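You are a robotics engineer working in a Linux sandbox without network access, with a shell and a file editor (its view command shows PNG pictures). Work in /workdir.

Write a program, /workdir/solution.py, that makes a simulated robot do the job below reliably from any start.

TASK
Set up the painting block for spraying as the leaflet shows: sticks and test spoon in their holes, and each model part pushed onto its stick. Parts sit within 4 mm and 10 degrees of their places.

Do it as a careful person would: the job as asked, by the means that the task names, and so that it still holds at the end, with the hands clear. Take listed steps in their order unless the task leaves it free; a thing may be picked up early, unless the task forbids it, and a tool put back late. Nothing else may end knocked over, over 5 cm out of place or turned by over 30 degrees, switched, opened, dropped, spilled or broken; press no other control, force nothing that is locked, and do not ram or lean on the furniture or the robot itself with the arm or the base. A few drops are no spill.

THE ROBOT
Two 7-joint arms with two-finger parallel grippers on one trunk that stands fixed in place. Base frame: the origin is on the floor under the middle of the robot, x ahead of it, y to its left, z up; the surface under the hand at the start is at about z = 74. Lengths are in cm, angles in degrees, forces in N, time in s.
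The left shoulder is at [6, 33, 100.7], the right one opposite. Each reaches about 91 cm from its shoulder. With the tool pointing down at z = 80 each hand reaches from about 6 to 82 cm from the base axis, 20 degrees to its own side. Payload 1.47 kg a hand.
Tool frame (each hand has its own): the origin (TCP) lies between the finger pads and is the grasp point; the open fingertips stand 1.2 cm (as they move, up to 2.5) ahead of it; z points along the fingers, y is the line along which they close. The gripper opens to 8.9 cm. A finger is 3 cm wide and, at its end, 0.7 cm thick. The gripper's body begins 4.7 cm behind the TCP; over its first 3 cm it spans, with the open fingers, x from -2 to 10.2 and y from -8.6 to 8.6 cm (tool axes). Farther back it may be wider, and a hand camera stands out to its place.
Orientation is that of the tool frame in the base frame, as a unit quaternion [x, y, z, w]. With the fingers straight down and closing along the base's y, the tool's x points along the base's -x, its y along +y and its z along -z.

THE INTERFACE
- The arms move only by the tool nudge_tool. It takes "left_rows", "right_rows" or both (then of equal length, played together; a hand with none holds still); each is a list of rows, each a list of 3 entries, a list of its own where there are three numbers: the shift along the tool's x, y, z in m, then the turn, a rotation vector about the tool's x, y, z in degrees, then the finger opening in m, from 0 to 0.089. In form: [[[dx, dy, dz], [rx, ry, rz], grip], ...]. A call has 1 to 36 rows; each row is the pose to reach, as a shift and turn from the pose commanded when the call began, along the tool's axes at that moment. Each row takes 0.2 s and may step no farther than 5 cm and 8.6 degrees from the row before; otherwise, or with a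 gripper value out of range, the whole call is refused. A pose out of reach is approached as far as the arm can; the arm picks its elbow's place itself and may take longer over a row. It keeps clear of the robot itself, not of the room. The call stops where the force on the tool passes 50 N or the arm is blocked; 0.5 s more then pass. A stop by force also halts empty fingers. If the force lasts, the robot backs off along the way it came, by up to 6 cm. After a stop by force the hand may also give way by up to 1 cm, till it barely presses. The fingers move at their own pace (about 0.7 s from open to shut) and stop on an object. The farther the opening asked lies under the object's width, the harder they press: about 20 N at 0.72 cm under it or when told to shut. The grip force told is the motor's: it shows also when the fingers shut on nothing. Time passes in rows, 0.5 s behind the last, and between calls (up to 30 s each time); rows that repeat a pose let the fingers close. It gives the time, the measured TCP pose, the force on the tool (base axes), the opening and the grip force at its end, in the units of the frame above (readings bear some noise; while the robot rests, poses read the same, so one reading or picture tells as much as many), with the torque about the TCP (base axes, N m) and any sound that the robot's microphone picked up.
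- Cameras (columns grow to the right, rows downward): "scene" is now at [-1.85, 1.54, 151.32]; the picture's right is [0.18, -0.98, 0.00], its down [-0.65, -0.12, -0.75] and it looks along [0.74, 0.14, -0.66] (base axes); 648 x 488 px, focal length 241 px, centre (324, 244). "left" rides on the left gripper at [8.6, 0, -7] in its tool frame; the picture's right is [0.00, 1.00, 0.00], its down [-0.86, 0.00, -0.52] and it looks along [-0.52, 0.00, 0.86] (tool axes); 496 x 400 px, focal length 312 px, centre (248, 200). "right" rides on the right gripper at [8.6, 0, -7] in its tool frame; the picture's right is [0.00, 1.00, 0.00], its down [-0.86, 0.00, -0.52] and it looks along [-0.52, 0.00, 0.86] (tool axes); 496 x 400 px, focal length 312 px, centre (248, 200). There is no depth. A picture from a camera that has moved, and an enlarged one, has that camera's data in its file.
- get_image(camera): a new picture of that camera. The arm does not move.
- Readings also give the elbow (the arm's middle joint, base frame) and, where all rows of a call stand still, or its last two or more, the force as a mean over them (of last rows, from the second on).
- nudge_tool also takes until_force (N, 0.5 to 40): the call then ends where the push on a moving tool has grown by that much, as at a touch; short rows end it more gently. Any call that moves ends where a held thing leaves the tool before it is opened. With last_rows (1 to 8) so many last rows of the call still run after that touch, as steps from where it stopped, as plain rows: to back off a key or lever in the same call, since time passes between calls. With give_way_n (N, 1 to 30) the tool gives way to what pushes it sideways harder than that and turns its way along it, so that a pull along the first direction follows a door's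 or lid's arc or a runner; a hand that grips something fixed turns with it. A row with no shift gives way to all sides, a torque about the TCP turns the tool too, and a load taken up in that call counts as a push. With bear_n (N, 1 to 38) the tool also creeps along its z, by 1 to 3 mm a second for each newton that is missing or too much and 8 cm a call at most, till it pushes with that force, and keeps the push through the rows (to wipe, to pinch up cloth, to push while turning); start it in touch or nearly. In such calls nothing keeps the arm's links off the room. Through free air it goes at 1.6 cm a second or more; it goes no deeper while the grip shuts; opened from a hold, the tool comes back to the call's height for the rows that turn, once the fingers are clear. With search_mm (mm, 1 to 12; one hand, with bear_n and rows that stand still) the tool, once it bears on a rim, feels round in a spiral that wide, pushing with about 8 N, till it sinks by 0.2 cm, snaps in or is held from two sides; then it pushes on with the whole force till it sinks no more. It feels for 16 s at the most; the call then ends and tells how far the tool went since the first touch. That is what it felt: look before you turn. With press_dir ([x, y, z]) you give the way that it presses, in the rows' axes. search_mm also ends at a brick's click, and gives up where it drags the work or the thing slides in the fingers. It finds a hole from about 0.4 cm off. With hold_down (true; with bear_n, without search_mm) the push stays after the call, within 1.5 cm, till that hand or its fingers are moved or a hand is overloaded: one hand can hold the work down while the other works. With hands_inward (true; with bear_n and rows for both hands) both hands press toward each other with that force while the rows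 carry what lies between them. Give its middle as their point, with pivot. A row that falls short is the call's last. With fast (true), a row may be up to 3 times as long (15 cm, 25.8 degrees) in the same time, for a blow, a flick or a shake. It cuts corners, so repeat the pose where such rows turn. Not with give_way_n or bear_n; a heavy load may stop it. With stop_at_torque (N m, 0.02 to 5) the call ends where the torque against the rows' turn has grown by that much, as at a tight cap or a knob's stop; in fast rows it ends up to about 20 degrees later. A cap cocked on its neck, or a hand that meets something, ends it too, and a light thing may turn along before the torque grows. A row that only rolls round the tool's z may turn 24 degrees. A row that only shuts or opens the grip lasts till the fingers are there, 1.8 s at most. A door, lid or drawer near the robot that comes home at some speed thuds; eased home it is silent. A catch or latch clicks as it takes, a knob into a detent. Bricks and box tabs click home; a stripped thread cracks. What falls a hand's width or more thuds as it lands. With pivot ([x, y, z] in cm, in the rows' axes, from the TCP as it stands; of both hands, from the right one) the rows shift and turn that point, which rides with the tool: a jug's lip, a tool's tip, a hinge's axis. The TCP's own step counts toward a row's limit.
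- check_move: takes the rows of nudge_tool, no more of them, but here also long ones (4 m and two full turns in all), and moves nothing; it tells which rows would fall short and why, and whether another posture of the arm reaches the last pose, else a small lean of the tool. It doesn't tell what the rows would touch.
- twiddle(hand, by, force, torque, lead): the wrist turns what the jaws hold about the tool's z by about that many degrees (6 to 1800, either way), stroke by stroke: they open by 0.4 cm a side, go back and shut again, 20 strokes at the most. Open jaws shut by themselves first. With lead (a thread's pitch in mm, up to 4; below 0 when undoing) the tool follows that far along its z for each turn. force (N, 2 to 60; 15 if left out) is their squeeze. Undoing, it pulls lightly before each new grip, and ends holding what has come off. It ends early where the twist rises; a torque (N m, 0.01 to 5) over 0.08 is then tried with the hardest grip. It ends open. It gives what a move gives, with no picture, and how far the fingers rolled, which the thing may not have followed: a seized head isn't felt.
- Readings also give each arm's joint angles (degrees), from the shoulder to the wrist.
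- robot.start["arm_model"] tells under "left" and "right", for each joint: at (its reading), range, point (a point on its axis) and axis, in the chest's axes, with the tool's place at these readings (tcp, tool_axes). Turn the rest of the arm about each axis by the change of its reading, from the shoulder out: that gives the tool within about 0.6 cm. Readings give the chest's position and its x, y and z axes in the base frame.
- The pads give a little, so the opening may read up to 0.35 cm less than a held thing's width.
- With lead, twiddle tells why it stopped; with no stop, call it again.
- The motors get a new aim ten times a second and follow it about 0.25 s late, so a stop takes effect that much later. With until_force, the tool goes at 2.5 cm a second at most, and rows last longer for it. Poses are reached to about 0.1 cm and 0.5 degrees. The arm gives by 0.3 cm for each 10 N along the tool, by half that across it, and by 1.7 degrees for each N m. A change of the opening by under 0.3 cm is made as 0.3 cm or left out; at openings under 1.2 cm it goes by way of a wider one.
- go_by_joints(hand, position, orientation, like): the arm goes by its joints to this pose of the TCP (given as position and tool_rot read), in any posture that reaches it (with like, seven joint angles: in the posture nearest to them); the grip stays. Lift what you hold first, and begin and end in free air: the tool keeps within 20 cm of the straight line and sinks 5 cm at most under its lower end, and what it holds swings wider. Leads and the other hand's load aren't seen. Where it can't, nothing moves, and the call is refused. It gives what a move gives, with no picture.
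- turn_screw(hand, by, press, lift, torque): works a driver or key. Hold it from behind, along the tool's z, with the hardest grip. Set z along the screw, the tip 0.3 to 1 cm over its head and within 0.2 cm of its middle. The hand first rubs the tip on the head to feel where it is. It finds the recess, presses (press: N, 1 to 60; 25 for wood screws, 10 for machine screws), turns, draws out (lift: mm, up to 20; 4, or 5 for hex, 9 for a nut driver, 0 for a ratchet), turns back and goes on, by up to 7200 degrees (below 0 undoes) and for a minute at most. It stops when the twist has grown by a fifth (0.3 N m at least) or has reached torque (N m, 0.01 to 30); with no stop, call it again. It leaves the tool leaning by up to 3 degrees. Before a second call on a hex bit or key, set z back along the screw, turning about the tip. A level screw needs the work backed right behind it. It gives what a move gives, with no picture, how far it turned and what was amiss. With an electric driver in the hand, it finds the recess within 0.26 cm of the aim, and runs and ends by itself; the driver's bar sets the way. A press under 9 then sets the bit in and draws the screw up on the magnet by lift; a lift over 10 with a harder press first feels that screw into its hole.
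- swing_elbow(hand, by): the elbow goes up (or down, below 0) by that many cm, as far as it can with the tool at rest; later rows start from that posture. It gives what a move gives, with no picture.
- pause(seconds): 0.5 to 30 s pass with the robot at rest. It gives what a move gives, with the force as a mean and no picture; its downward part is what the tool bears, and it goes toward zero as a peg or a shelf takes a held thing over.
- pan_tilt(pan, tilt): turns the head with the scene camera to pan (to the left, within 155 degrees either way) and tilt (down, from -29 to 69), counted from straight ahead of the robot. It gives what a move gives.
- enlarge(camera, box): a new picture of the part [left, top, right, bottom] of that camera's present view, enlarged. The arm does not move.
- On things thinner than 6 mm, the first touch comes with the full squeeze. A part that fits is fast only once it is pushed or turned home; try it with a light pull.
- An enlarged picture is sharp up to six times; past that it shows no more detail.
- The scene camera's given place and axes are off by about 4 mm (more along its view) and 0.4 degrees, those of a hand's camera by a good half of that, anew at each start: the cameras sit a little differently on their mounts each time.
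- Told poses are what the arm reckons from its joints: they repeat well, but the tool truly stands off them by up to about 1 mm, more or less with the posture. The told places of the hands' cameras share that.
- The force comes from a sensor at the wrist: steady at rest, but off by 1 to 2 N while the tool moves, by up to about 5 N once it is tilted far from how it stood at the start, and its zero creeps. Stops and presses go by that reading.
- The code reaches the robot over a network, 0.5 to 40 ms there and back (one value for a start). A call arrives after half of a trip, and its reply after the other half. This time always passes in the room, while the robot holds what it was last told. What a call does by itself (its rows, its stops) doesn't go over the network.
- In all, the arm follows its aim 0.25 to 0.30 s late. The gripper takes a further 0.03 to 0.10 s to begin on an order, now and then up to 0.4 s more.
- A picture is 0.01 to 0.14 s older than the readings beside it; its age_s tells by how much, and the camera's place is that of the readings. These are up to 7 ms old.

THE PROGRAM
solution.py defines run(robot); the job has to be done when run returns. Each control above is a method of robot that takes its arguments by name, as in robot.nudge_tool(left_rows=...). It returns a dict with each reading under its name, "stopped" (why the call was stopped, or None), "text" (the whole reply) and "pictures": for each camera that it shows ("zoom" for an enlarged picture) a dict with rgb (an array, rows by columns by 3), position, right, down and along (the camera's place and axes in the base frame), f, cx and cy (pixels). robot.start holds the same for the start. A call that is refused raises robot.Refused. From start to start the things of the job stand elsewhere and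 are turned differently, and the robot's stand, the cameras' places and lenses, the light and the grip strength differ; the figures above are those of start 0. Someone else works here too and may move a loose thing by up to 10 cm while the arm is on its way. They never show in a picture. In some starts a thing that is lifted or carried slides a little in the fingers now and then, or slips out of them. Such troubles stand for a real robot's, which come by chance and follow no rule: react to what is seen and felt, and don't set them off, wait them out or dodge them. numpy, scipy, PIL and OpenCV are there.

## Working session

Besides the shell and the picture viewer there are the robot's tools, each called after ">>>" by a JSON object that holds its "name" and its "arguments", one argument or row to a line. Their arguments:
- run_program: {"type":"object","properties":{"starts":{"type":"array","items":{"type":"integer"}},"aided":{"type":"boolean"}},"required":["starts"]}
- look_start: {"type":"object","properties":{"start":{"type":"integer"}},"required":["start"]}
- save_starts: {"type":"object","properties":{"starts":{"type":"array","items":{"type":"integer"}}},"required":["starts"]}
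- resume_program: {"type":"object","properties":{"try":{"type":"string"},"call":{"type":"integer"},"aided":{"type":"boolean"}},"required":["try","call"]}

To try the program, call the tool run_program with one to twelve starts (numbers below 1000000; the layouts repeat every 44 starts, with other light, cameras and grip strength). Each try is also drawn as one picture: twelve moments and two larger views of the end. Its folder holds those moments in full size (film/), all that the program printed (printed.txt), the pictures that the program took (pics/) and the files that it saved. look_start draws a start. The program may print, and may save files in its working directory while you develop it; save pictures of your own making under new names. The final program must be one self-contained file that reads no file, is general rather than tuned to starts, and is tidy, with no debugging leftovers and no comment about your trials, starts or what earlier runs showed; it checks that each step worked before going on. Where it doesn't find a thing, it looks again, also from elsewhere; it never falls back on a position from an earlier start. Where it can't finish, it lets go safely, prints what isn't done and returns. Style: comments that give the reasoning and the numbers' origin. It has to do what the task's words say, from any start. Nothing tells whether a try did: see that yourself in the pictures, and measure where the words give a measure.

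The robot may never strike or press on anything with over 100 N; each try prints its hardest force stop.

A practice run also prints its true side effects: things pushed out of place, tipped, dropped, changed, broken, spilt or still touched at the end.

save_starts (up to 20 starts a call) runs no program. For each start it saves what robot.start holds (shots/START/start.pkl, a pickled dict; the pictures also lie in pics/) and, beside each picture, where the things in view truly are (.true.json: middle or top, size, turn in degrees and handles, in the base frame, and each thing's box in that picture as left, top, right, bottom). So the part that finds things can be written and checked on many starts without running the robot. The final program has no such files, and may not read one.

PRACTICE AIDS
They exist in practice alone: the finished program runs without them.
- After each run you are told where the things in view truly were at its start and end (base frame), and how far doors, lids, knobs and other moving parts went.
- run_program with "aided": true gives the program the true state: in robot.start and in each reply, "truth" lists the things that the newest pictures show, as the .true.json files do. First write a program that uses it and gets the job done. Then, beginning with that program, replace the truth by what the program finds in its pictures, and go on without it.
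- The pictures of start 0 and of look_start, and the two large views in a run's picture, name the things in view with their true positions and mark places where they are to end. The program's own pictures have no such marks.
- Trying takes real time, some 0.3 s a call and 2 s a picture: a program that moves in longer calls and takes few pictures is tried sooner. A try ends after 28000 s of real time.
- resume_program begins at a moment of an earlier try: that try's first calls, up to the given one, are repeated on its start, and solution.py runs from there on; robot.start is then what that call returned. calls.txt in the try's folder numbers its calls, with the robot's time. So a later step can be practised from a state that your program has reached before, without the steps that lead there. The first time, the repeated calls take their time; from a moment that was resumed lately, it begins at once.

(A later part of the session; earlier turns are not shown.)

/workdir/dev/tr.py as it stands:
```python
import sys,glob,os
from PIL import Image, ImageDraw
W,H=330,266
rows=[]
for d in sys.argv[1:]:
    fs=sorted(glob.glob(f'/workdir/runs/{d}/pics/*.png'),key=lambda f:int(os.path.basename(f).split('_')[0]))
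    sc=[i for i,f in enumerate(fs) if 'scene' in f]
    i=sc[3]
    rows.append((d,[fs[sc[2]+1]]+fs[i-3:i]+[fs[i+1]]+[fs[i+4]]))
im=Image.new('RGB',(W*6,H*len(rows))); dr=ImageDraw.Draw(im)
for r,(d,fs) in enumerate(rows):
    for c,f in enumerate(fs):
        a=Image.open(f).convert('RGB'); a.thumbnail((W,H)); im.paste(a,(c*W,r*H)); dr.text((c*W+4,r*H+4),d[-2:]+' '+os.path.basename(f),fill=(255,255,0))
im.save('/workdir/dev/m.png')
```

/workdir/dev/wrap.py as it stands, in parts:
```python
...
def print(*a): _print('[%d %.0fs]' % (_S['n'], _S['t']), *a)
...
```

View /workdir/dev/m_a.png

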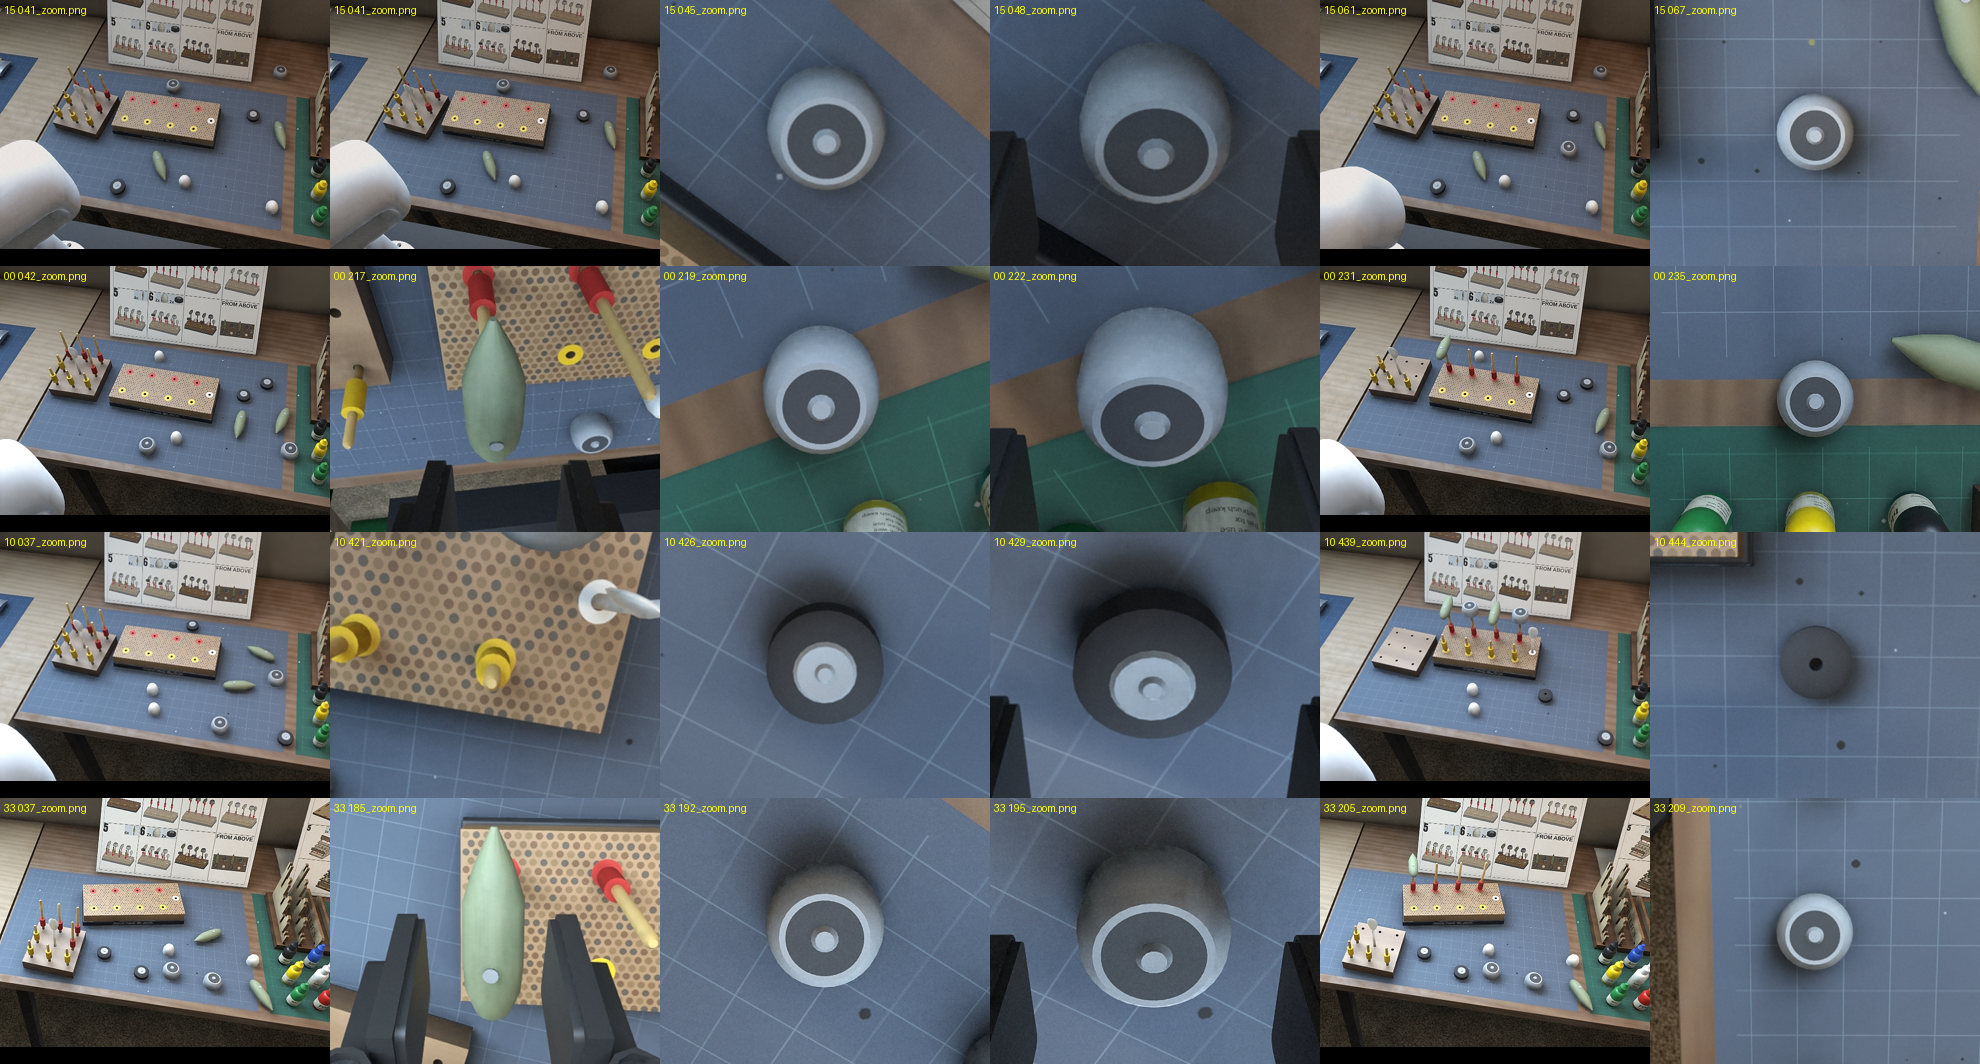

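View /workdir/dev/m_b.png

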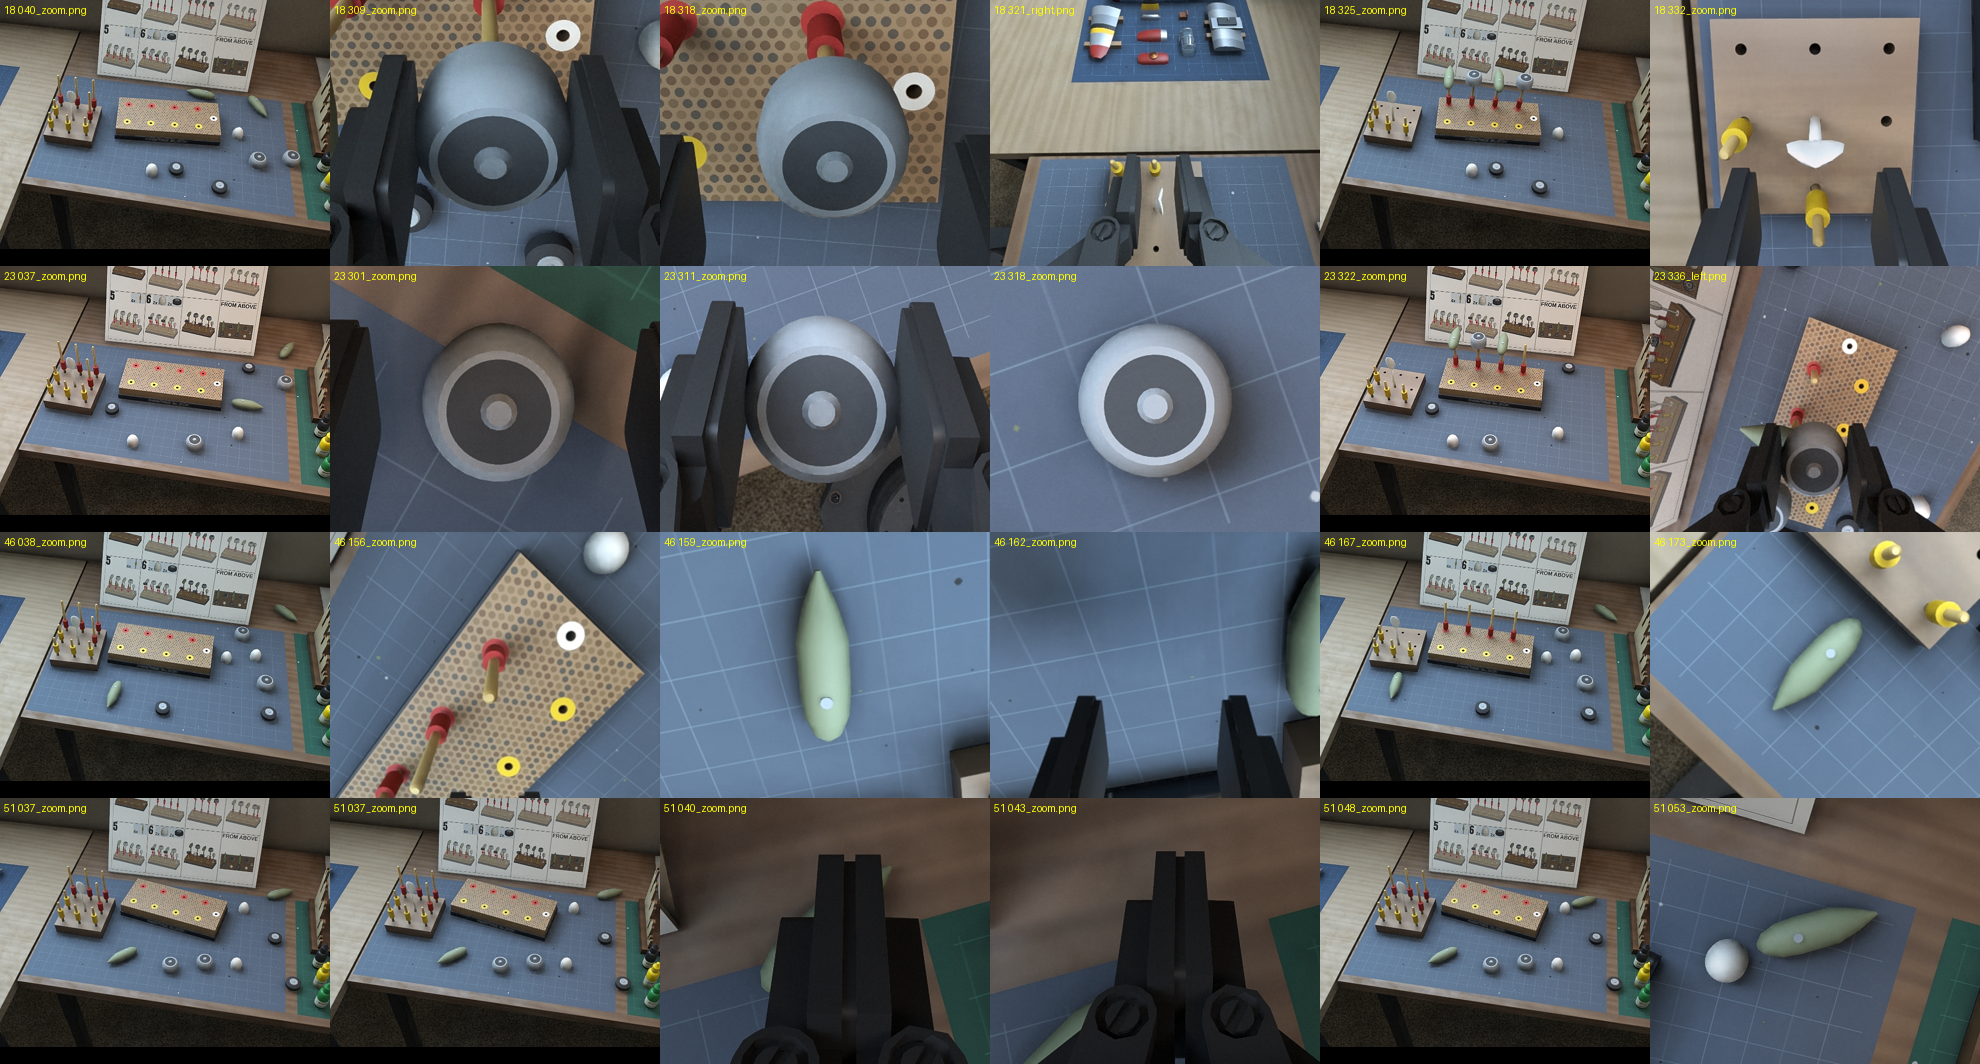

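>>> {"name": "run_program", "arguments": {
  "starts": [441,444,445,446,447,448,449,451,452,453,456,458]
}}

```text
start 441: the program ran to its end; ended at 965 s after 539 calls; force stops 0; side effects: none; picture: runs/039_start441/film.png
truly, at the start (base frame, cm): painting block middle [63.6, 11.0, 75.8], turned -167.0 degrees; short painting stick middle [44.8, 40.6, 78.8], turned -81.0 degrees; model wheel middle [51.0, 24.2, 74.7], turned 49.0 degrees; short painting stick middle [45.4, 36.4, 78.9], turned -81.0 degrees; model spinner middle [45.6, 6.0, 75.4], turned -84.0 degrees; short painting stick middle [46.1, 32.2, 78.9], turned -81.0 degrees; model wheel middle [45.4, -12.4, 74.7], turned -25.0 degrees; short painting stick middle [49.0, 41.3, 78.9], turned -81.0 degrees; model spinner middle [51.7, -1.4, 75.4], turned 141.0 degrees; tall painting stick middle [50.3, 32.7, 80.8], turned -81.0 degrees; primed drop tank middle [81.0, -13.1, 75.1], turned -95.0 degrees; tall painting stick middle [53.3, 41.8, 80.8], turned -81.0 degrees; round cowling middle [70.6, -4.2, 75.1], turned 52.0 degrees; tall painting stick middle [53.9, 37.6, 80.8], turned -81.0 degrees; primed drop tank middle [71.8, -12.3, 75.1], turned -41.0 degrees; tall painting stick middle [54.5, 33.3, 80.8], turned -81.0 degrees
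truly, at the end (base frame, cm): painting block middle [63.6, 11.0, 75.8], turned -167.0 degrees; short painting stick middle [55.7, 12.2, 79.0], turned 114.0 degrees; model wheel middle [72.8, 16.0, 82.8], turned 86.0 degrees; short painting stick middle [67.0, 14.9, 79.0], turned -77.0 degrees; model spinner middle [55.6, 12.1, 83.2], turned 141.0 degrees; short painting stick middle [72.7, 16.1, 79.0], turned 131.0 degrees; model wheel middle [61.2, 13.5, 82.8], turned 30.0 degrees; short painting stick middle [61.3, 13.6, 79.0], turned 44.0 degrees; model spinner middle [67.1, 15.0, 83.2], turned -4.0 degrees; tall painting stick middle [57.0, 6.4, 81.0], turned -166.0 degrees; primed drop tank middle [62.7, 7.7, 86.9], turned -77.0 degrees; tall painting stick middle [74.0, 10.4, 81.0], turned 164.0 degrees; round cowling middle [56.9, 6.3, 86.9], turned 39.0 degrees; tall painting stick middle [68.5, 8.9, 81.0], turned -166.0 degrees; primed drop tank middle [74.0, 10.4, 86.9], turned -77.0 degrees; tall painting stick middle [62.7, 7.8, 81.0], turned -62.0 degrees
Everything is in its place.

start 444: the program ran to its end; ended at 942 s after 547 calls; force stops 0; side effects: none; picture: runs/039_start444/film.png
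truly, at the start (base frame, cm): painting block middle [53.4, 15.5, 75.8], turned -1.0 degrees; short painting stick middle [60.7, 33.8, 78.8], turned -87.0 degrees; model wheel middle [59.3, -13.9, 74.7], turned 98.0 degrees; short painting stick middle [60.9, 29.6, 78.9], turned -87.0 degrees; model spinner middle [54.2, -18.6, 75.4], turned 9.0 degrees; short painting stick middle [61.1, 25.3, 78.9], turned -87.0 degrees; model wheel middle [66.4, -0.4, 74.7], turned -90.0 degrees; short painting stick middle [65.0, 34.1, 78.9], turned -87.0 degrees; model spinner middle [47.4, -4.8, 75.4], turned -126.0 degrees; tall painting stick middle [65.4, 25.4, 80.8], turned -87.0 degrees; primed drop tank middle [70.1, -13.7, 75.1], turned 112.0 degrees; tall painting stick middle [69.2, 34.2, 80.8], turned -87.0 degrees; round cowling middle [72.9, 8.8, 75.1], turned 157.0 degrees; tall painting stick middle [69.4, 29.9, 80.8], turned -87.0 degrees; primed drop tank middle [58.7, 1.0, 75.1], turned 132.0 degrees; tall painting stick middle [69.7, 25.6, 80.8], turned -87.0 degrees
truly, at the end (base frame, cm): painting block middle [53.4, 15.5, 75.8], turned -1.0 degrees; short painting stick middle [43.3, 12.6, 79.0], turned 75.0 degrees; model wheel middle [54.8, 12.5, 82.8], turned 53.0 degrees; short painting stick middle [54.9, 12.5, 79.0], turned 94.0 degrees; model spinner middle [60.9, 12.4, 83.2], turned 153.0 degrees; short painting stick middle [49.1, 12.6, 79.0], turned 89.0 degrees; model wheel middle [43.3, 12.6, 82.8], turned 131.0 degrees; short painting stick middle [60.8, 12.4, 79.0], turned 100.0 degrees; model spinner middle [49.1, 12.6, 83.2], turned -70.0 degrees; tall painting stick middle [55.1, 18.3, 81.0], turned 60.0 degrees; primed drop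 tank middle [55.1, 18.2, 86.9], turned 89.0 degrees; tall painting stick middle [60.8, 18.4, 81.0], turned 167.0 degrees; round cowling middle [49.5, 18.4, 86.9], turned 169.0 degrees; tall painting stick middle [43.4, 18.6, 81.0], turned 58.0 degrees; primed drop tank middle [43.3, 18.6, 86.9], turned 89.0 degrees; tall painting stick middle [49.4, 18.5, 81.0], turned -133.0 degrees
Everything is in its place.

start 445: the program ran to its end; ended at 930 s after 522 calls; force stops 0; side effects: none; picture: runs/039_start445/film.png
truly, at the start (base frame, cm): painting block middle [75.0, 20.0, 75.8], turned -87.0 degrees; short painting stick middle [56.0, 42.3, 78.8], turned -88.0 degrees; model wheel middle [62.1, 10.3, 74.7], turned 158.0 degrees; short painting stick middle [56.1, 38.0, 78.9], turned -88.0 degrees; model spinner middle [58.2, -0.7, 75.4], turned 41.0 degrees; short painting stick middle [56.3, 33.7, 78.9], turned -88.0 degrees; model wheel middle [52.8, 6.7, 74.7], turned -125.0 degrees; short painting stick middle [60.3, 42.5, 78.9], turned -88.0 degrees; model spinner middle [54.1, 15.9, 75.4], turned -18.0 degrees; tall painting stick middle [60.6, 33.8, 80.8], turned -88.0 degrees; primed drop tank middle [79.7, -5.2, 75.1], turned 177.0 degrees; tall painting stick middle [64.5, 42.5, 80.8], turned -88.0 degrees; round cowling middle [64.0, 4.0, 75.1], turned -72.0 degrees; tall painting stick middle [64.7, 38.2, 80.8], turned -88.0 degrees; primed drop tank middle [72.5, 0.2, 75.1], turned 20.0 degrees; tall painting stick middle [64.8, 33.9, 80.8], turned -88.0 degrees
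truly, at the end (base frame, cm): painting block middle [75.0, 20.0, 75.8], turned -87.0 degrees; short painting stick middle [72.0, 18.3, 79.0], turned -38.0 degrees; model wheel middle [71.9, 18.3, 82.8], turned -68.0 degrees; short painting stick middle [71.7, 24.0, 79.0], turned -8.0 degrees; model spinner middle [71.6, 23.9, 83.2], turned 173.0 degrees; short painting stick middle [71.4, 29.9, 79.0], turned -174.0 degrees; model wheel middle [71.4, 29.9, 82.8], turned 20.0 degrees; short painting stick middle [72.3, 12.5, 79.0], turned -167.0 degrees; model spinner middle [72.2, 12.6, 83.2], turned 104.0 degrees; tall painting stick middle [78.2, 12.8, 81.0], turned 13.0 degrees; primed drop tank middle [77.9, 18.7, 86.9], turned 3.0 degrees; tall painting stick middle [77.3, 30.2, 81.0], turned 163.0 degrees; round cowling middle [78.1, 12.8, 86.9], turned 0.0 degrees; tall painting stick middle [77.7, 24.2, 81.0], turned 161.0 degrees; primed drop tank middle [77.2, 30.3, 86.9], turned 3.0 degrees; tall painting stick middle [77.9, 18.6, 81.0], turned -131.0 degrees
Everything is in its place.

start 446: the program ran to its end; ended at 903 s after 512 calls; force stops 0; side effects: none; picture: runs/039_start446/film.png
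truly, at the start (base frame, cm): painting block middle [67.6, 4.0, 75.8], turned -81.0 degrees; short painting stick middle [49.3, 31.6, 78.8], turned -91.0 degrees; model wheel middle [48.3, -22.7, 74.7], turned 95.0 degrees; short painting stick middle [49.3, 27.4, 78.9], turned -91.0 degrees; model spinner middle [52.2, 8.5, 75.4], turned -64.0 degrees; short painting stick middle [49.2, 23.1, 78.9], turned -91.0 degrees; model wheel middle [64.8, -14.4, 74.7], turned -56.0 degrees; short painting stick middle [53.6, 31.6, 78.9], turned -91.0 degrees; model spinner middle [54.2, 17.1, 75.4], turned -31.0 degrees; tall painting stick middle [53.5, 22.9, 80.8], turned -91.0 degrees; primed drop tank middle [52.1, -12.6, 75.1], turned -42.0 degrees; tall painting stick middle [57.9, 31.5, 80.8], turned -91.0 degrees; round cowling middle [51.6, 0.1, 75.1], turned 39.0 degrees; tall painting stick middle [57.8, 27.2, 80.8], turned -91.0 degrees; primed drop tank middle [90.2, -23.1, 75.1], turned -17.0 degrees; tall painting stick middle [57.8, 22.9, 80.8], turned -91.0 degrees
truly, at the end (base frame, cm): painting block middle [67.6, 4.0, 75.8], turned -81.0 degrees; short painting stick middle [64.9, 2.0, 79.0], turned -32.0 degrees; model wheel middle [63.0, 13.5, 82.8], turned -155.0 degrees; short painting stick middle [63.9, 7.8, 79.0], turned -170.0 degrees; model spinner middle [63.9, 7.8, 83.2], turned 76.0 degrees; short painting stick middle [63.0, 13.5, 79.0], turned -156.0 degrees; model wheel middle [64.8, 1.9, 82.8], turned -160.0 degrees; short painting stick middle [65.8, -3.8, 79.0], turned -160.0 degrees; model spinner middle [65.9, -3.9, 83.2], turned -114.0 degrees; tall painting stick middle [71.5, -2.8, 81.0], turned -34.0 degrees; primed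 drop tank middle [68.8, 14.5, 86.9], turned 9.0 degrees; tall painting stick middle [70.7, 2.9, 81.0], turned 137.0 degrees; round cowling middle [69.8, 8.4, 86.9], turned 107.0 degrees; tall painting stick middle [68.9, 14.4, 81.0], turned 56.0 degrees; primed drop tank middle [70.6, 2.8, 86.9], turned 8.0 degrees; tall painting stick middle [69.8, 8.5, 81.0], turned -161.0 degrees
Everything is in its place.

start 447: the program ran to its end; ended at 1019 s after 573 calls; force stops 0; side effects: none; picture: runs/039_start447/film.png
truly, at the start (base frame, cm): painting block middle [53.8, 21.0, 75.8], turned -90.0 degrees; short painting stick middle [34.9, 46.6, 78.8], turned -92.0 degrees; model wheel middle [49.2, -0.1, 74.7], turned -35.0 degrees; short painting stick middle [34.7, 42.4, 78.9], turned -92.0 degrees; model spinner middle [62.1, -2.3, 75.4], turned 64.0 degrees; short painting stick middle [34.5, 38.1, 78.9], turned -92.0 degrees; model wheel middle [37.4, -0.3, 74.7], turned -129.0 degrees; short painting stick middle [39.2, 46.5, 78.9], turned -92.0 degrees; model spinner middle [37.0, 23.2, 75.4], turned -46.0 degrees; tall painting stick middle [38.8, 37.8, 80.8], turned -92.0 degrees; primed drop tank middle [38.9, 7.2, 75.1], turned 41.0 degrees; tall painting stick middle [43.4, 46.2, 80.8], turned -92.0 degrees; round cowling middle [42.6, 15.2, 75.1], turned 136.0 degrees; tall painting stick middle [43.2, 41.9, 80.8], turned -92.0 degrees; primed drop tank middle [62.0, 8.4, 75.1], turned 89.0 degrees; tall painting stick middle [43.1, 37.6, 80.8], turned -92.0 degrees
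truly, at the end (base frame, cm): painting block middle [53.8, 21.0, 75.8], turned -90.0 degrees; short painting stick middle [50.8, 25.3, 79.0], turned 153.0 degrees; model wheel middle [50.7, 31.2, 82.8], turned 106.0 degrees; short painting stick middle [50.8, 19.4, 79.0], turned 0.0 degrees; model spinner middle [50.7, 25.3, 83.2], turned -167.0 degrees; short painting stick middle [50.8, 13.6, 79.0], turned 97.0 degrees; model wheel middle [50.9, 19.4, 82.8], turned 23.0 degrees; short painting stick middle [50.7, 31.1, 79.0], turned 136.0 degrees; model spinner middle [50.8, 13.5, 83.2], turned -9.0 degrees; tall painting stick middle [56.7, 13.7, 81.0], turned -120.0 degrees; primed drop tank middle [56.7, 31.2, 86.9], turned 0.0 degrees; tall painting stick middle [56.7, 19.4, 81.0], turned 16.0 degrees; round cowling middle [56.7, 25.5, 86.9], turned -104.0 degrees; tall painting stick middle [56.7, 31.1, 81.0], turned -92.0 degrees; primed drop tank middle [56.7, 19.3, 86.9], turned 0.0 degrees; tall painting stick middle [56.7, 25.3, 81.0], turned 19.0 degrees
Everything is in its place.

start 448: the program ran to its end; ended at 1144 s after 584 calls; force stops 0; side effects: none; picture: runs/039_start448/film.png
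truly, at the start (base frame, cm): painting block middle [70.6, 1.5, 75.8], turned 93.0 degrees; short painting stick middle [60.5, 30.4, 78.8], turned -102.0 degrees; model wheel middle [42.7, 5.7, 74.7], turned 17.0 degrees; short painting stick middle [59.7, 26.3, 78.9], turned -102.0 degrees; model spinner middle [53.3, 20.9, 75.4], turned 165.0 degrees; short painting stick middle [58.8, 22.1, 78.9], turned -102.0 degrees; model wheel middle [62.7, -17.3, 74.7], turned -37.0 degrees; short painting stick middle [64.7, 29.6, 78.9], turned -102.0 degrees; model spinner middle [46.1, 26.0, 75.4], turned -167.0 degrees; tall painting stick middle [62.9, 21.1, 80.8], turned -102.0 degrees; primed drop tank middle [82.2, -22.7, 75.1], turned 137.0 degrees; tall painting stick middle [68.9, 28.6, 80.8], turned -102.0 degrees; round cowling middle [57.0, 13.0, 75.1], turned -106.0 degrees; tall painting stick middle [68.0, 24.4, 80.8], turned -102.0 degrees; primed drop tank middle [51.9, -2.2, 75.1], turned 123.0 degrees; tall painting stick middle [67.1, 20.2, 80.8], turned -102.0 degrees
truly, at the end (base frame, cm): painting block middle [70.6, 1.5, 75.8], turned 93.0 degrees; short painting stick middle [73.1, 9.1, 79.0], turned -164.0 degrees; model wheel middle [74.0, -8.5, 82.8], turned 65.0 degrees; short painting stick middle [73.8, -2.6, 79.0], turned -44.0 degrees; model spinner middle [73.0, 9.1, 83.2], turned 167.0 degrees; short painting stick middle [74.1, -8.4, 79.0], turned -132.0 degrees; model wheel middle [73.4, 3.2, 82.8], turned -132.0 degrees; short painting stick middle [73.4, 3.2, 79.0], turned -38.0 degrees; model spinner middle [73.8, -2.7, 83.2], turned -123.0 degrees; tall painting stick middle [67.6, 3.0, 81.0], turned -57.0 degrees;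 primed drop tank middle [67.5, 3.0, 86.9], turned -177.0 degrees; tall painting stick middle [68.3, -8.7, 81.0], turned 140.0 degrees; round cowling middle [67.2, 8.5, 86.9], turned -67.0 degrees; tall painting stick middle [67.2, 8.6, 81.0], turned -132.0 degrees; primed drop tank middle [68.4, -8.7, 86.9], turned -176.0 degrees; tall painting stick middle [67.8, -3.0, 81.0], turned -124.0 degrees
Trouble: the tall stick has left the fingers.
Everything is in its place.

start 449: the program ran to its end; ended at 905 s after 505 calls; force stops 0; side effects: none; picture: runs/039_start449/film.png
truly, at the start (base frame, cm): painting block middle [64.4, 6.6, 75.8], turned 178.0 degrees; short painting stick middle [48.8, 34.3, 78.8], turned -83.0 degrees; model wheel middle [44.5, 10.0, 74.7], turned 135.0 degrees; short painting stick middle [49.3, 30.1, 78.9], turned -83.0 degrees; model spinner middle [47.0, 20.0, 75.4], turned 147.0 degrees; short painting stick middle [49.8, 25.8, 78.9], turned -83.0 degrees; model wheel middle [51.3, -6.3, 74.7], turned -93.0 degrees; short painting stick middle [53.1, 34.8, 78.9], turned -83.0 degrees; model spinner middle [43.3, -1.9, 75.4], turned 6.0 degrees; tall painting stick middle [54.1, 26.2, 80.8], turned -83.0 degrees; primed drop tank middle [62.8, -10.9, 75.1], turned 178.0 degrees; tall painting stick middle [57.3, 35.2, 80.8], turned -83.0 degrees; round cowling middle [71.8, 20.9, 75.1], turned -161.0 degrees; tall painting stick middle [57.8, 31.0, 80.8], turned -83.0 degrees; primed drop tank middle [60.1, 18.5, 75.1], turned -162.0 degrees; tall painting stick middle [58.4, 26.7, 80.8], turned -83.0 degrees
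truly, at the end (base frame, cm): painting block middle [64.4, 6.6, 75.8], turned 178.0 degrees; short painting stick middle [57.1, 9.9, 79.0], turned 101.0 degrees; model wheel middle [62.9, 9.9, 82.8], turned 36.0 degrees; short painting stick middle [68.7, 9.4, 79.0], turned -69.0 degrees; model spinner middle [57.0, 9.9, 83.2], turned -28.0 degrees; short painting stick middle [74.6, 9.3, 79.0], turned 154.0 degrees; model wheel middle [74.7, 9.4, 82.8], turned 165.0 degrees; short painting stick middle [62.9, 9.7, 79.0], turned 41.0 degrees; model spinner middle [68.6, 9.4, 83.2], turned -117.0 degrees; tall painting stick middle [62.6, 3.8, 81.0], turned 179.0 degrees; primed drop tank middle [62.6, 3.8, 86.9], turned -92.0 degrees; tall painting stick middle [56.8, 3.9, 81.0], turned -74.0 degrees; round cowling middle [56.8, 3.9, 86.9], turned -45.0 degrees; tall painting stick middle [74.2, 3.4, 81.0], turned -22.0 degrees; primed drop tank middle [74.1, 3.5, 86.9], turned -92.0 degrees; tall painting stick middle [68.5, 3.4, 81.0], turned -80.0 degrees
Trouble: the fingers closed to 0.0 cm instead of on the wheel.
Everything is in its place.

start 451: the program ran to its end; ended at 953 s after 532 calls; force stops 0; side effects: none; picture: runs/039_start451/film.png
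truly, at the start (base frame, cm): painting block middle [73.2, 17.8, 75.8], turned -25.0 degrees; short painting stick middle [68.1, 42.1, 78.8], turned -100.0 degrees; model wheel middle [54.9, 24.1, 74.7], turned 110.0 degrees; short painting stick middle [67.4, 37.9, 78.9], turned -100.0 degrees; model spinner middle [84.9, -7.4, 75.4], turned -83.0 degrees; short painting stick middle [66.6, 33.7, 78.9], turned -100.0 degrees; model wheel middle [73.0, -4.0, 74.7], turned -127.0 degrees; short painting stick middle [72.4, 41.4, 78.9], turned -100.0 degrees; model spinner middle [73.7, -10.3, 75.4], turned -173.0 degrees; tall painting stick middle [70.8, 32.9, 80.8], turned -100.0 degrees; primed drop tank middle [83.2, 0.1, 75.1], turned -136.0 degrees; tall painting stick middle [76.6, 40.6, 80.8], turned -100.0 degrees; round cowling middle [61.8, -15.7, 75.1], turned -54.0 degrees; tall painting stick middle [75.8, 36.3, 80.8], turned -100.0 degrees; primed drop tank middle [56.5, -7.0, 75.1], turned -60.0 degrees; tall painting stick middle [75.0, 32.1, 80.8], turned -100.0 degrees
truly, at the end (base frame, cm): painting block middle [73.2, 17.8, 75.8], turned -25.0 degrees; model wheel middle [63.0, 19.2, 82.8], turned -115.0 degrees; short painting stick middle [73.4, 14.5, 79.0], turned -123.0 degrees; model spinner middle [78.8, 12.0, 83.2], turned -19.0 degrees; model wheel middle [73.5, 14.5, 82.8], turned -30.0 degrees; short painting stick middle [78.7, 12.0, 79.0], turned -36.0 degrees; model spinner middle [68.2, 16.9, 83.2], turned -79.0 degrees; tall painting stick middle [81.2, 17.3, 81.0], turned -16.0 degrees; primed drop tank middle [75.8, 19.7, 86.9], turned 65.0 degrees; tall painting stick middle [65.4, 24.7, 81.0], turned 107.0 degrees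; round cowling middle [81.2, 17.3, 86.9], turned -3.0 degrees; tall painting stick middle [70.6, 22.3, 81.0], turned -126.0 degrees; primed drop tank middle [65.4, 24.7, 86.9], turned 65.0 degrees; tall painting stick middle [75.8, 19.8, 81.0], turned -115.0 degrees; round cowling middle [70.5, 22.3, 86.9], turned 175.0 degrees; test spoon middle [83.4, 13.2, 80.5], turned -24.0 degrees
Everything is in its place.

start 452: the program ran to its end; ended at 984 s after 543 calls; force stops 0; side effects: none; picture: runs/039_start452/film.png
truly, at the start (base frame, cm): painting block middle [55.3, 11.6, 75.8], turned 66.0 degrees; short painting stick middle [54.4, 37.6, 78.8], turned -89.0 degrees; model wheel middle [76.3, -12.7, 74.7], turned -20.0 degrees; short painting stick middle [54.5, 33.3, 78.9], turned -89.0 degrees; model spinner middle [46.3, -10.2, 75.4], turned -94.0 degrees; short painting stick middle [54.6, 29.0, 78.9], turned -89.0 degrees; model wheel middle [41.5, 5.6, 74.7], turned -95.0 degrees; short painting stick middle [58.7, 37.7, 78.9], turned -89.0 degrees; model spinner middle [71.9, -3.3, 75.4], turned -105.0 degrees; tall painting stick middle [58.8, 29.0, 80.8], turned -89.0 degrees; primed drop tank middle [54.1, -9.6, 75.1], turned 69.0 degrees; tall painting stick middle [62.9, 37.7, 80.8], turned -89.0 degrees; round cowling middle [49.1, -20.5, 75.1], turned 167.0 degrees; tall painting stick middle [63.0, 33.4, 80.8], turned -89.0 degrees; primed drop tank middle [66.4, -12.0, 75.1], turned 23.0 degrees; tall painting stick middle [63.1, 29.1, 80.8], turned -89.0 degrees
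truly, at the end (base frame, cm): painting block middle [55.3, 11.6, 75.8], turned 66.0 degrees; short painting stick middle [61.0, 17.2, 79.0], turned -179.0 degrees; model wheel middle [53.8, 1.2, 82.8], turned -54.0 degrees; short painting stick middle [58.6, 11.8, 79.0], turned -36.0 degrees; model spinner middle [56.3, 6.8, 83.2], turned -37.0 degrees; short painting stick middle [56.3, 6.6, 79.0], turned 161.0 degrees; model wheel middle [58.6, 11.7, 82.8], turned 54.0 degrees; short painting stick middle [53.9, 1.2, 79.0], turned -69.0 degrees; model spinner middle [61.0, 17.3, 83.2], turned 113.0 degrees; tall painting stick middle [53.3, 14.2, 81.0], turned 68.0 degrees; primed drop tank middle [48.7, 3.7, 86.9], turned 157.0 degrees; tall painting stick middle [55.6, 19.7, 81.0], turned 171.0 degrees; round cowling middle [50.6, 8.8, 86.9], turned -67.0 degrees; tall painting stick middle [48.6, 3.7, 81.0], turned 52.0 degrees; primed drop tank middle [53.3, 14.1, 86.9], turned 157.0 degrees; tall painting stick middle [50.7, 8.9, 81.0], turned 171.0 degrees
Everything is in its place.

start 453: the program ran to its end; ended at 1079 s after 623 calls; force stops 0; side effects: none; picture: runs/039_start453/film.png
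truly, at the start (base frame, cm): painting block middle [65.2, 10.9, 75.8], turned -88.0 degrees; short painting stick middle [52.6, 35.9, 78.8], turned -88.0 degrees; model wheel middle [48.0, 10.1, 74.7], turned 121.0 degrees; short painting stick middle [52.8, 31.7, 78.9], turned -88.0 degrees; model spinner middle [62.8, -5.6, 75.4], turned -171.0 degrees; short painting stick middle [52.9, 27.4, 78.9], turned -88.0 degrees; model wheel middle [74.0, -19.4, 74.7], turned 14.0 degrees; short painting stick middle [56.9, 36.1, 78.9], turned -88.0 degrees; model spinner middle [45.0, -3.0, 75.4], turned 95.0 degrees; tall painting stick middle [57.2, 27.4, 80.8], turned -88.0 degrees; primed drop tank middle [59.3, -14.0, 75.1], turned -59.0 degrees; tall painting stick middle [61.2, 36.2, 80.8], turned -88.0 degrees; round cowling middle [44.5, -14.6, 75.1], turned 100.0 degrees; tall painting stick middle [61.3, 31.9, 80.8], turned -88.0 degrees; primed drop tank middle [73.1, -9.1, 75.1], turned 86.0 degrees; tall painting stick middle [61.5, 27.6, 80.8], turned -88.0 degrees
truly, at the end (base frame, cm): painting block middle [65.2, 10.9, 75.8], turned -88.0 degrees; short painting stick middle [62.2, 9.1, 79.0], turned -40.0 degrees; model wheel middle [61.8, 20.9, 82.8], turned -107.0 degrees; short painting stick middle [61.9, 15.0, 79.0], turned 2.0 degrees; model spinner middle [62.5, 3.6, 83.2], turned 106.0 degrees; short painting stick middle [61.8, 20.8, 79.0], turned -131.0 degrees; model wheel middle [62.1, 9.1, 82.8], turned 57.0 degrees; short painting stick middle [62.5, 3.4, 79.0], turned 176.0 degrees; model spinner middle [61.8, 15.0, 83.2], turned -119.0 degrees; tall painting stick middle [68.1, 9.4, 81.0], turned 78.0 degrees; primed drop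 tank middle [67.6, 21.2, 86.9], turned 2.0 degrees; tall painting stick middle [68.5, 3.5, 81.0], turned -133.0 degrees; round cowling middle [67.9, 15.3, 86.9], turned 149.0 degrees; tall painting stick middle [67.7, 21.1, 81.0], turned 93.0 degrees; primed drop tank middle [68.0, 9.4, 86.9], turned 2.0 degrees; tall painting stick middle [67.9, 15.3, 81.0], turned 18.0 degrees
Everything is in its place.

start 456: the program ran to its end; ended at 1048 s after 564 calls; force stops 0; side effects: none; picture: runs/039_start456/film.png
truly, at the start (base frame, cm): painting block middle [68.1, 17.6, 75.8], turned -176.0 degrees; short painting stick middle [61.8, 36.3, 78.8], turned -89.0 degrees; model wheel middle [56.4, -0.6, 74.7], turned 21.0 degrees; short painting stick middle [61.9, 32.1, 78.9], turned -89.0 degrees; model spinner middle [62.9, -10.5, 75.4], turned -16.0 degrees; short painting stick middle [61.9, 27.8, 78.9], turned -89.0 degrees; model wheel middle [49.2, -17.3, 74.7], turned 82.0 degrees; short painting stick middle [66.1, 36.4, 78.9], turned -89.0 degrees; model spinner middle [47.8, -5.8, 75.4], turned -33.0 degrees; tall painting stick middle [66.2, 27.7, 80.8], turned -89.0 degrees; primed drop tank middle [73.4, -1.4, 75.1], turned -41.0 degrees; tall painting stick middle [70.4, 36.4, 80.8], turned -89.0 degrees; round cowling middle [59.8, 6.2, 75.1], turned -103.0 degrees; tall painting stick middle [70.4, 32.1, 80.8], turned -89.0 degrees; primed drop tank middle [55.5, -7.1, 75.1], turned 153.0 degrees; tall painting stick middle [70.5, 27.8, 80.8], turned -89.0 degrees
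truly, at the end (base frame, cm): painting block middle [68.1, 17.6, 75.8], turned -176.0 degrees; short painting stick middle [60.5, 20.1, 79.0], turned 132.0 degrees; model wheel middle [77.9, 21.3, 82.8], turned 35.0 degrees; short painting stick middle [72.0, 21.0, 79.0], turned -88.0 degrees; model spinner middle [60.6, 20.2, 83.2], turned -21.0 degrees; short painting stick middle [77.9, 21.3, 79.0], turned 49.0 degrees; model wheel middle [66.1, 20.4, 82.8], turned -46.0 degrees; short painting stick middle [66.2, 20.4, 79.0], turned 46.0 degrees; model spinner middle [71.9, 21.0, 83.2], turned -151.0 degrees; tall painting stick middle [66.6, 14.6, 81.0], turned -174.0 degrees; primed drop tank middle [78.1, 15.6, 86.9], turned -85.0 degrees; tall painting stick middle [60.9, 14.0, 81.0], turned -68.0 degrees; round cowling middle [60.8, 13.8, 86.9], turned -54.0 degrees; tall painting stick middle [78.2, 15.5, 81.0], turned -10.0 degrees; primed drop tank middle [66.5, 14.7, 86.9], turned -86.0 degrees; tall painting stick middle [72.4, 15.0, 81.0], turned -74.0 degrees
Trouble: the drop tank is not where it should be.
Trouble: the cowling has left the fingers.
Everything is in its place.

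start 458: the program ran to its end; ended at 1354 s after 697 calls; force stops 0; side effects: none; picture: runs/039_start458/film.png
truly, at the start (base frame, cm): painting block middle [61.2, 12.1, 75.8], turned 5.0 degrees; short painting stick middle [59.6, 31.1, 78.8], turned -83.0 degrees; model wheel middle [72.5, -17.5, 74.7], turned 137.0 degrees; short painting stick middle [60.1, 26.9, 78.9], turned -83.0 degrees; model spinner middle [52.9, -17.3, 75.4], turned 115.0 degrees; short painting stick middle [60.6, 22.6, 78.9], turned -83.0 degrees; model wheel middle [65.8, -9.3, 74.7], turned 177.0 degrees; short painting stick middle [63.9, 31.6, 78.9], turned -83.0 degrees; model spinner middle [70.9, -5.0, 75.4], turned -83.0 degrees; tall painting stick middle [64.9, 23.0, 80.8], turned -83.0 degrees; primed drop tank middle [51.5, -1.4, 75.1], turned -133.0 degrees; tall painting stick middle [68.1, 32.0, 80.8], turned -83.0 degrees; round cowling middle [43.2, 11.1, 75.1], turned 83.0 degrees; tall painting stick middle [68.6, 27.8, 80.8], turned -83.0 degrees; primed drop tank middle [63.9, -0.8, 75.1], turned 112.0 degrees; tall painting stick middle [69.1, 23.5, 80.8], turned -83.0 degrees
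truly, at the end (base frame, cm): painting block middle [61.2, 12.1, 75.8], turned 5.0 degrees; short painting stick middle [57.2, 8.7, 79.0], turned -65.0 degrees; model wheel middle [63.2, 9.1, 82.8], turned -162.0 degrees; model spinner middle [57.2, 8.6, 83.2], turned -72.0 degrees; short painting stick middle [68.9, 9.8, 79.0], turned 107.0 degrees; model wheel middle [51.4, 8.0, 82.8], turned -86.0 degrees; short painting stick middle [51.5, 8.1, 79.0], turned -133.0 degrees; model spinner middle [69.0, 9.9, 83.2], turned -124.0 degrees; tall painting stick middle [62.6, 15.1, 81.0], turned 55.0 degrees; primed drop tank middle [51.1, 14.1, 86.9], turned 95.0 degrees; tall painting stick middle [68.4, 15.7, 81.0], turned 166.0 degrees; round cowling middle [56.7, 14.9, 86.9], turned -141.0 degrees; tall painting stick middle [51.1, 14.1, 81.0], turned 52.0 degrees; primed drop tank middle [62.7, 15.1, 86.9], turned 95.0 degrees; tall painting stick middle [56.7, 14.8, 81.0], turned 166.0 degrees; round cowling middle [68.5, 15.6, 86.9], turned 38.0 degrees
Trouble: the wheel has left the fingers.
Trouble: the spinner has left the fingers.
Trouble: the spinner has left the fingers.
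Everything is in its place.
```

```bash
cd /workdir; cat > dev/chk39.py <<'EOF'
import numpy as np
D={
441:((63.6,11.0,-167),dict(w=[(72.8,16.0),(61.2,13.5)],s=[(55.6,12.1),(67.1,15.0)],t=[(62.7,7.7),(74.0,10.4)],c=[(56.9,6.3)])),
444:((53.4,15.5,-1),dict(w=[(54.8,12.5),(43.3,12.6)],s=[(60.9,12.4),(49.1,12.6)],t=[(55.1,18.2),(43.3,18.6)],c=[(49.5,18.4)])),
445:((75.0,20.0,-87),dict(w=[(71.9,18.3),(71.4,29.9)],s=[(71.6,23.9),(72.2,12.6)],t=[(77.9,18.7),(77.2,30.3)],c=[(78.1,12.8)])),
446:((67.6,4.0,-81),dict(w=[(63.0,13.5),(64.8,1.9)],s=[(63.9,7.8),(65.9,-3.9)],t=[(68.8,14.5),(70.6,2.8)],c=[(69.8,8.4)])),
447:((53.8,21.0,-90),dict(w=[(50.7,31.2),(50.9,19.4)],s=[(50.7,25.3),(50.8,13.5)],t=[(56.7,31.2),(56.7,19.3)],c=[(56.7,25.5)])),
448:((70.6,1.5,93),dict(w=[(74.0,-8.5),(73.4,3.2)],s=[(73.0,9.1),(73.8,-2.7)],t=[(67.5,3.0),(68.4,-8.7)],c=[(67.2,8.5)])),
449:((64.4,6.6,178),dict(w=[(62.9,9.9),(74.7,9.4)],s=[(57.0,9.9),(68.6,9.4)],t=[(62.6,3.8),(74.1,3.5)],c=[(56.8,3.9)])),
451:((73.2,17.8,-25),dict(w=[(63.0,19.2),(73.5,14.5)],s=[(78.8,12.0),(68.2,16.9)],t=[(75.8,19.7),(65.4,24.7)],c=[(81.2,17.3),(70.5,22.3)])),
452:((55.3,11.6,66),dict(w=[(53.8,1.2),(58.6,11.7)],s=[(56.3,6.8),(61.0,17.3)],t=[(48.7,3.7),(53.3,14.1)],c=[(50.6,8.8)])),
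453:((65.2,10.9,-88),dict(w=[(61.8,20.9),(62.1,9.1)],s=[(62.5,3.6),(61.8,15.0)],t=[(67.6,21.2),(68.0,9.4)],c=[(67.9,15.3)])),
456:((68.1,17.6,-176),dict(w=[(77.9,21.3),(66.1,20.4)],s=[(60.6,20.2),(71.9,21.0)],t=[(78.1,15.6),(66.5,14.7)],c=[(60.8,13.8)])),
458:((61.2,12.1,5),dict(w=[(63.2,9.1),(51.4,8.0)],s=[(57.2,8.6),(69.0,9.9)],t=[(51.1,14.1),(62.7,15.1)],c=[(56.7,14.9),(68.5,15.6)])),
}
H=dict(w=[(-10,-3),(1.6,-3)],s=[(-4.2,-3),(7.4,-3)],t=[(-10,3),(1.6,3)],c=[(-4.2,3),(7.4,3)])
for s,((x,y,a),P) in D.items():
    a=np.radians(a);R=np.array([[np.cos(a),-np.sin(a)],[np.sin(a),np.cos(a)]])
    out=[]
    for k in P:
        for p in P[k]:
            out.append(f'{k}{10*min(np.linalg.norm(R@h+[x,y]-p) for h in H[k]):.1f}')
    print(s,' '.join(out))
EOF
python3 dev/chk39.py
cat > dev/endm2.py <<'EOF'
import sys,glob,os
from PIL import Image, ImageDraw
run=sys.argv[1]; starts=sys.argv[2:]
W,H=496,400
im=Image.new('RGB',(W*4,H*((len(starts)+1)//2))); dr=ImageDraw.Draw(im)
for i,s in enumerate(starts):
    fs=sorted(glob.glob(f'/workdir/runs/{run}_start{s}/pics/*.png'),key=lambda f:int(os.path.basename(f).split('_')[0]))
    for c,f in enumerate([f for f in fs if 'left' in f or 'right' in f][-3:-1]):
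        x,y=((i%2)*2+c)*W,(i//2)*H
        im.paste(Image.open(f).convert('RGB'),(x,y)); dr.text((x+4,y+4),f'{s} {os.path.basename(f)}',fill=(255,255,0))
im.save('/workdir/dev/endmont.png')
EOF
python3 dev/endm2.py 039 441 444 445 446 447 448; cp dev/endmont.png dev/endmont_a.png;python3 dev/endm2.py 039 449 451 452 453 456 458; cp dev/endmont.png dev/endmont_b.png; python3 dev/tr.py 039_start448 039_start449 039_start456 039_start458; cmp solution.py dev/final_v5.py && echo same
```

```text
441 w2.2 w1.8 s2.0 s1.6 t0.2 t0.8 c2.0
444 w1.5 w0.9 s1.6 s0.5 t2.8 t1.7 c3.0
445 w2.0 w1.1 s2.3 s2.4 t2.3 t3.1 c2.9
446 w1.2 w1.0 s1.5 s1.6 t2.5 t2.3 c2.4
447 w2.2 w1.0 s1.4 s1.0 t2.2 t1.4 c3.2
448 w2.1 w1.2 s2.2 s1.6 t0.6 t2.8 c2.3
449 w2.5 w2.5 s1.2 s1.1 t1.7 t3.1 c1.1
451 w1.7 w1.5 s1.7 s0.9 t1.9 t0.5 c1.0 c1.6
452 w1.8 w1.7 s2.6 s1.7 t2.1 t2.0 c3.1
453 w1.2 w1.8 s2.0 s2.6 t3.2 t2.5 c1.8
456 w0.4 w2.1 s1.5 s2.1 t3.5 t3.0 c3.2
458 w2.1 w2.6 s1.6 s2.2 t1.7 t2.1 c1.9 c2.3
same
```

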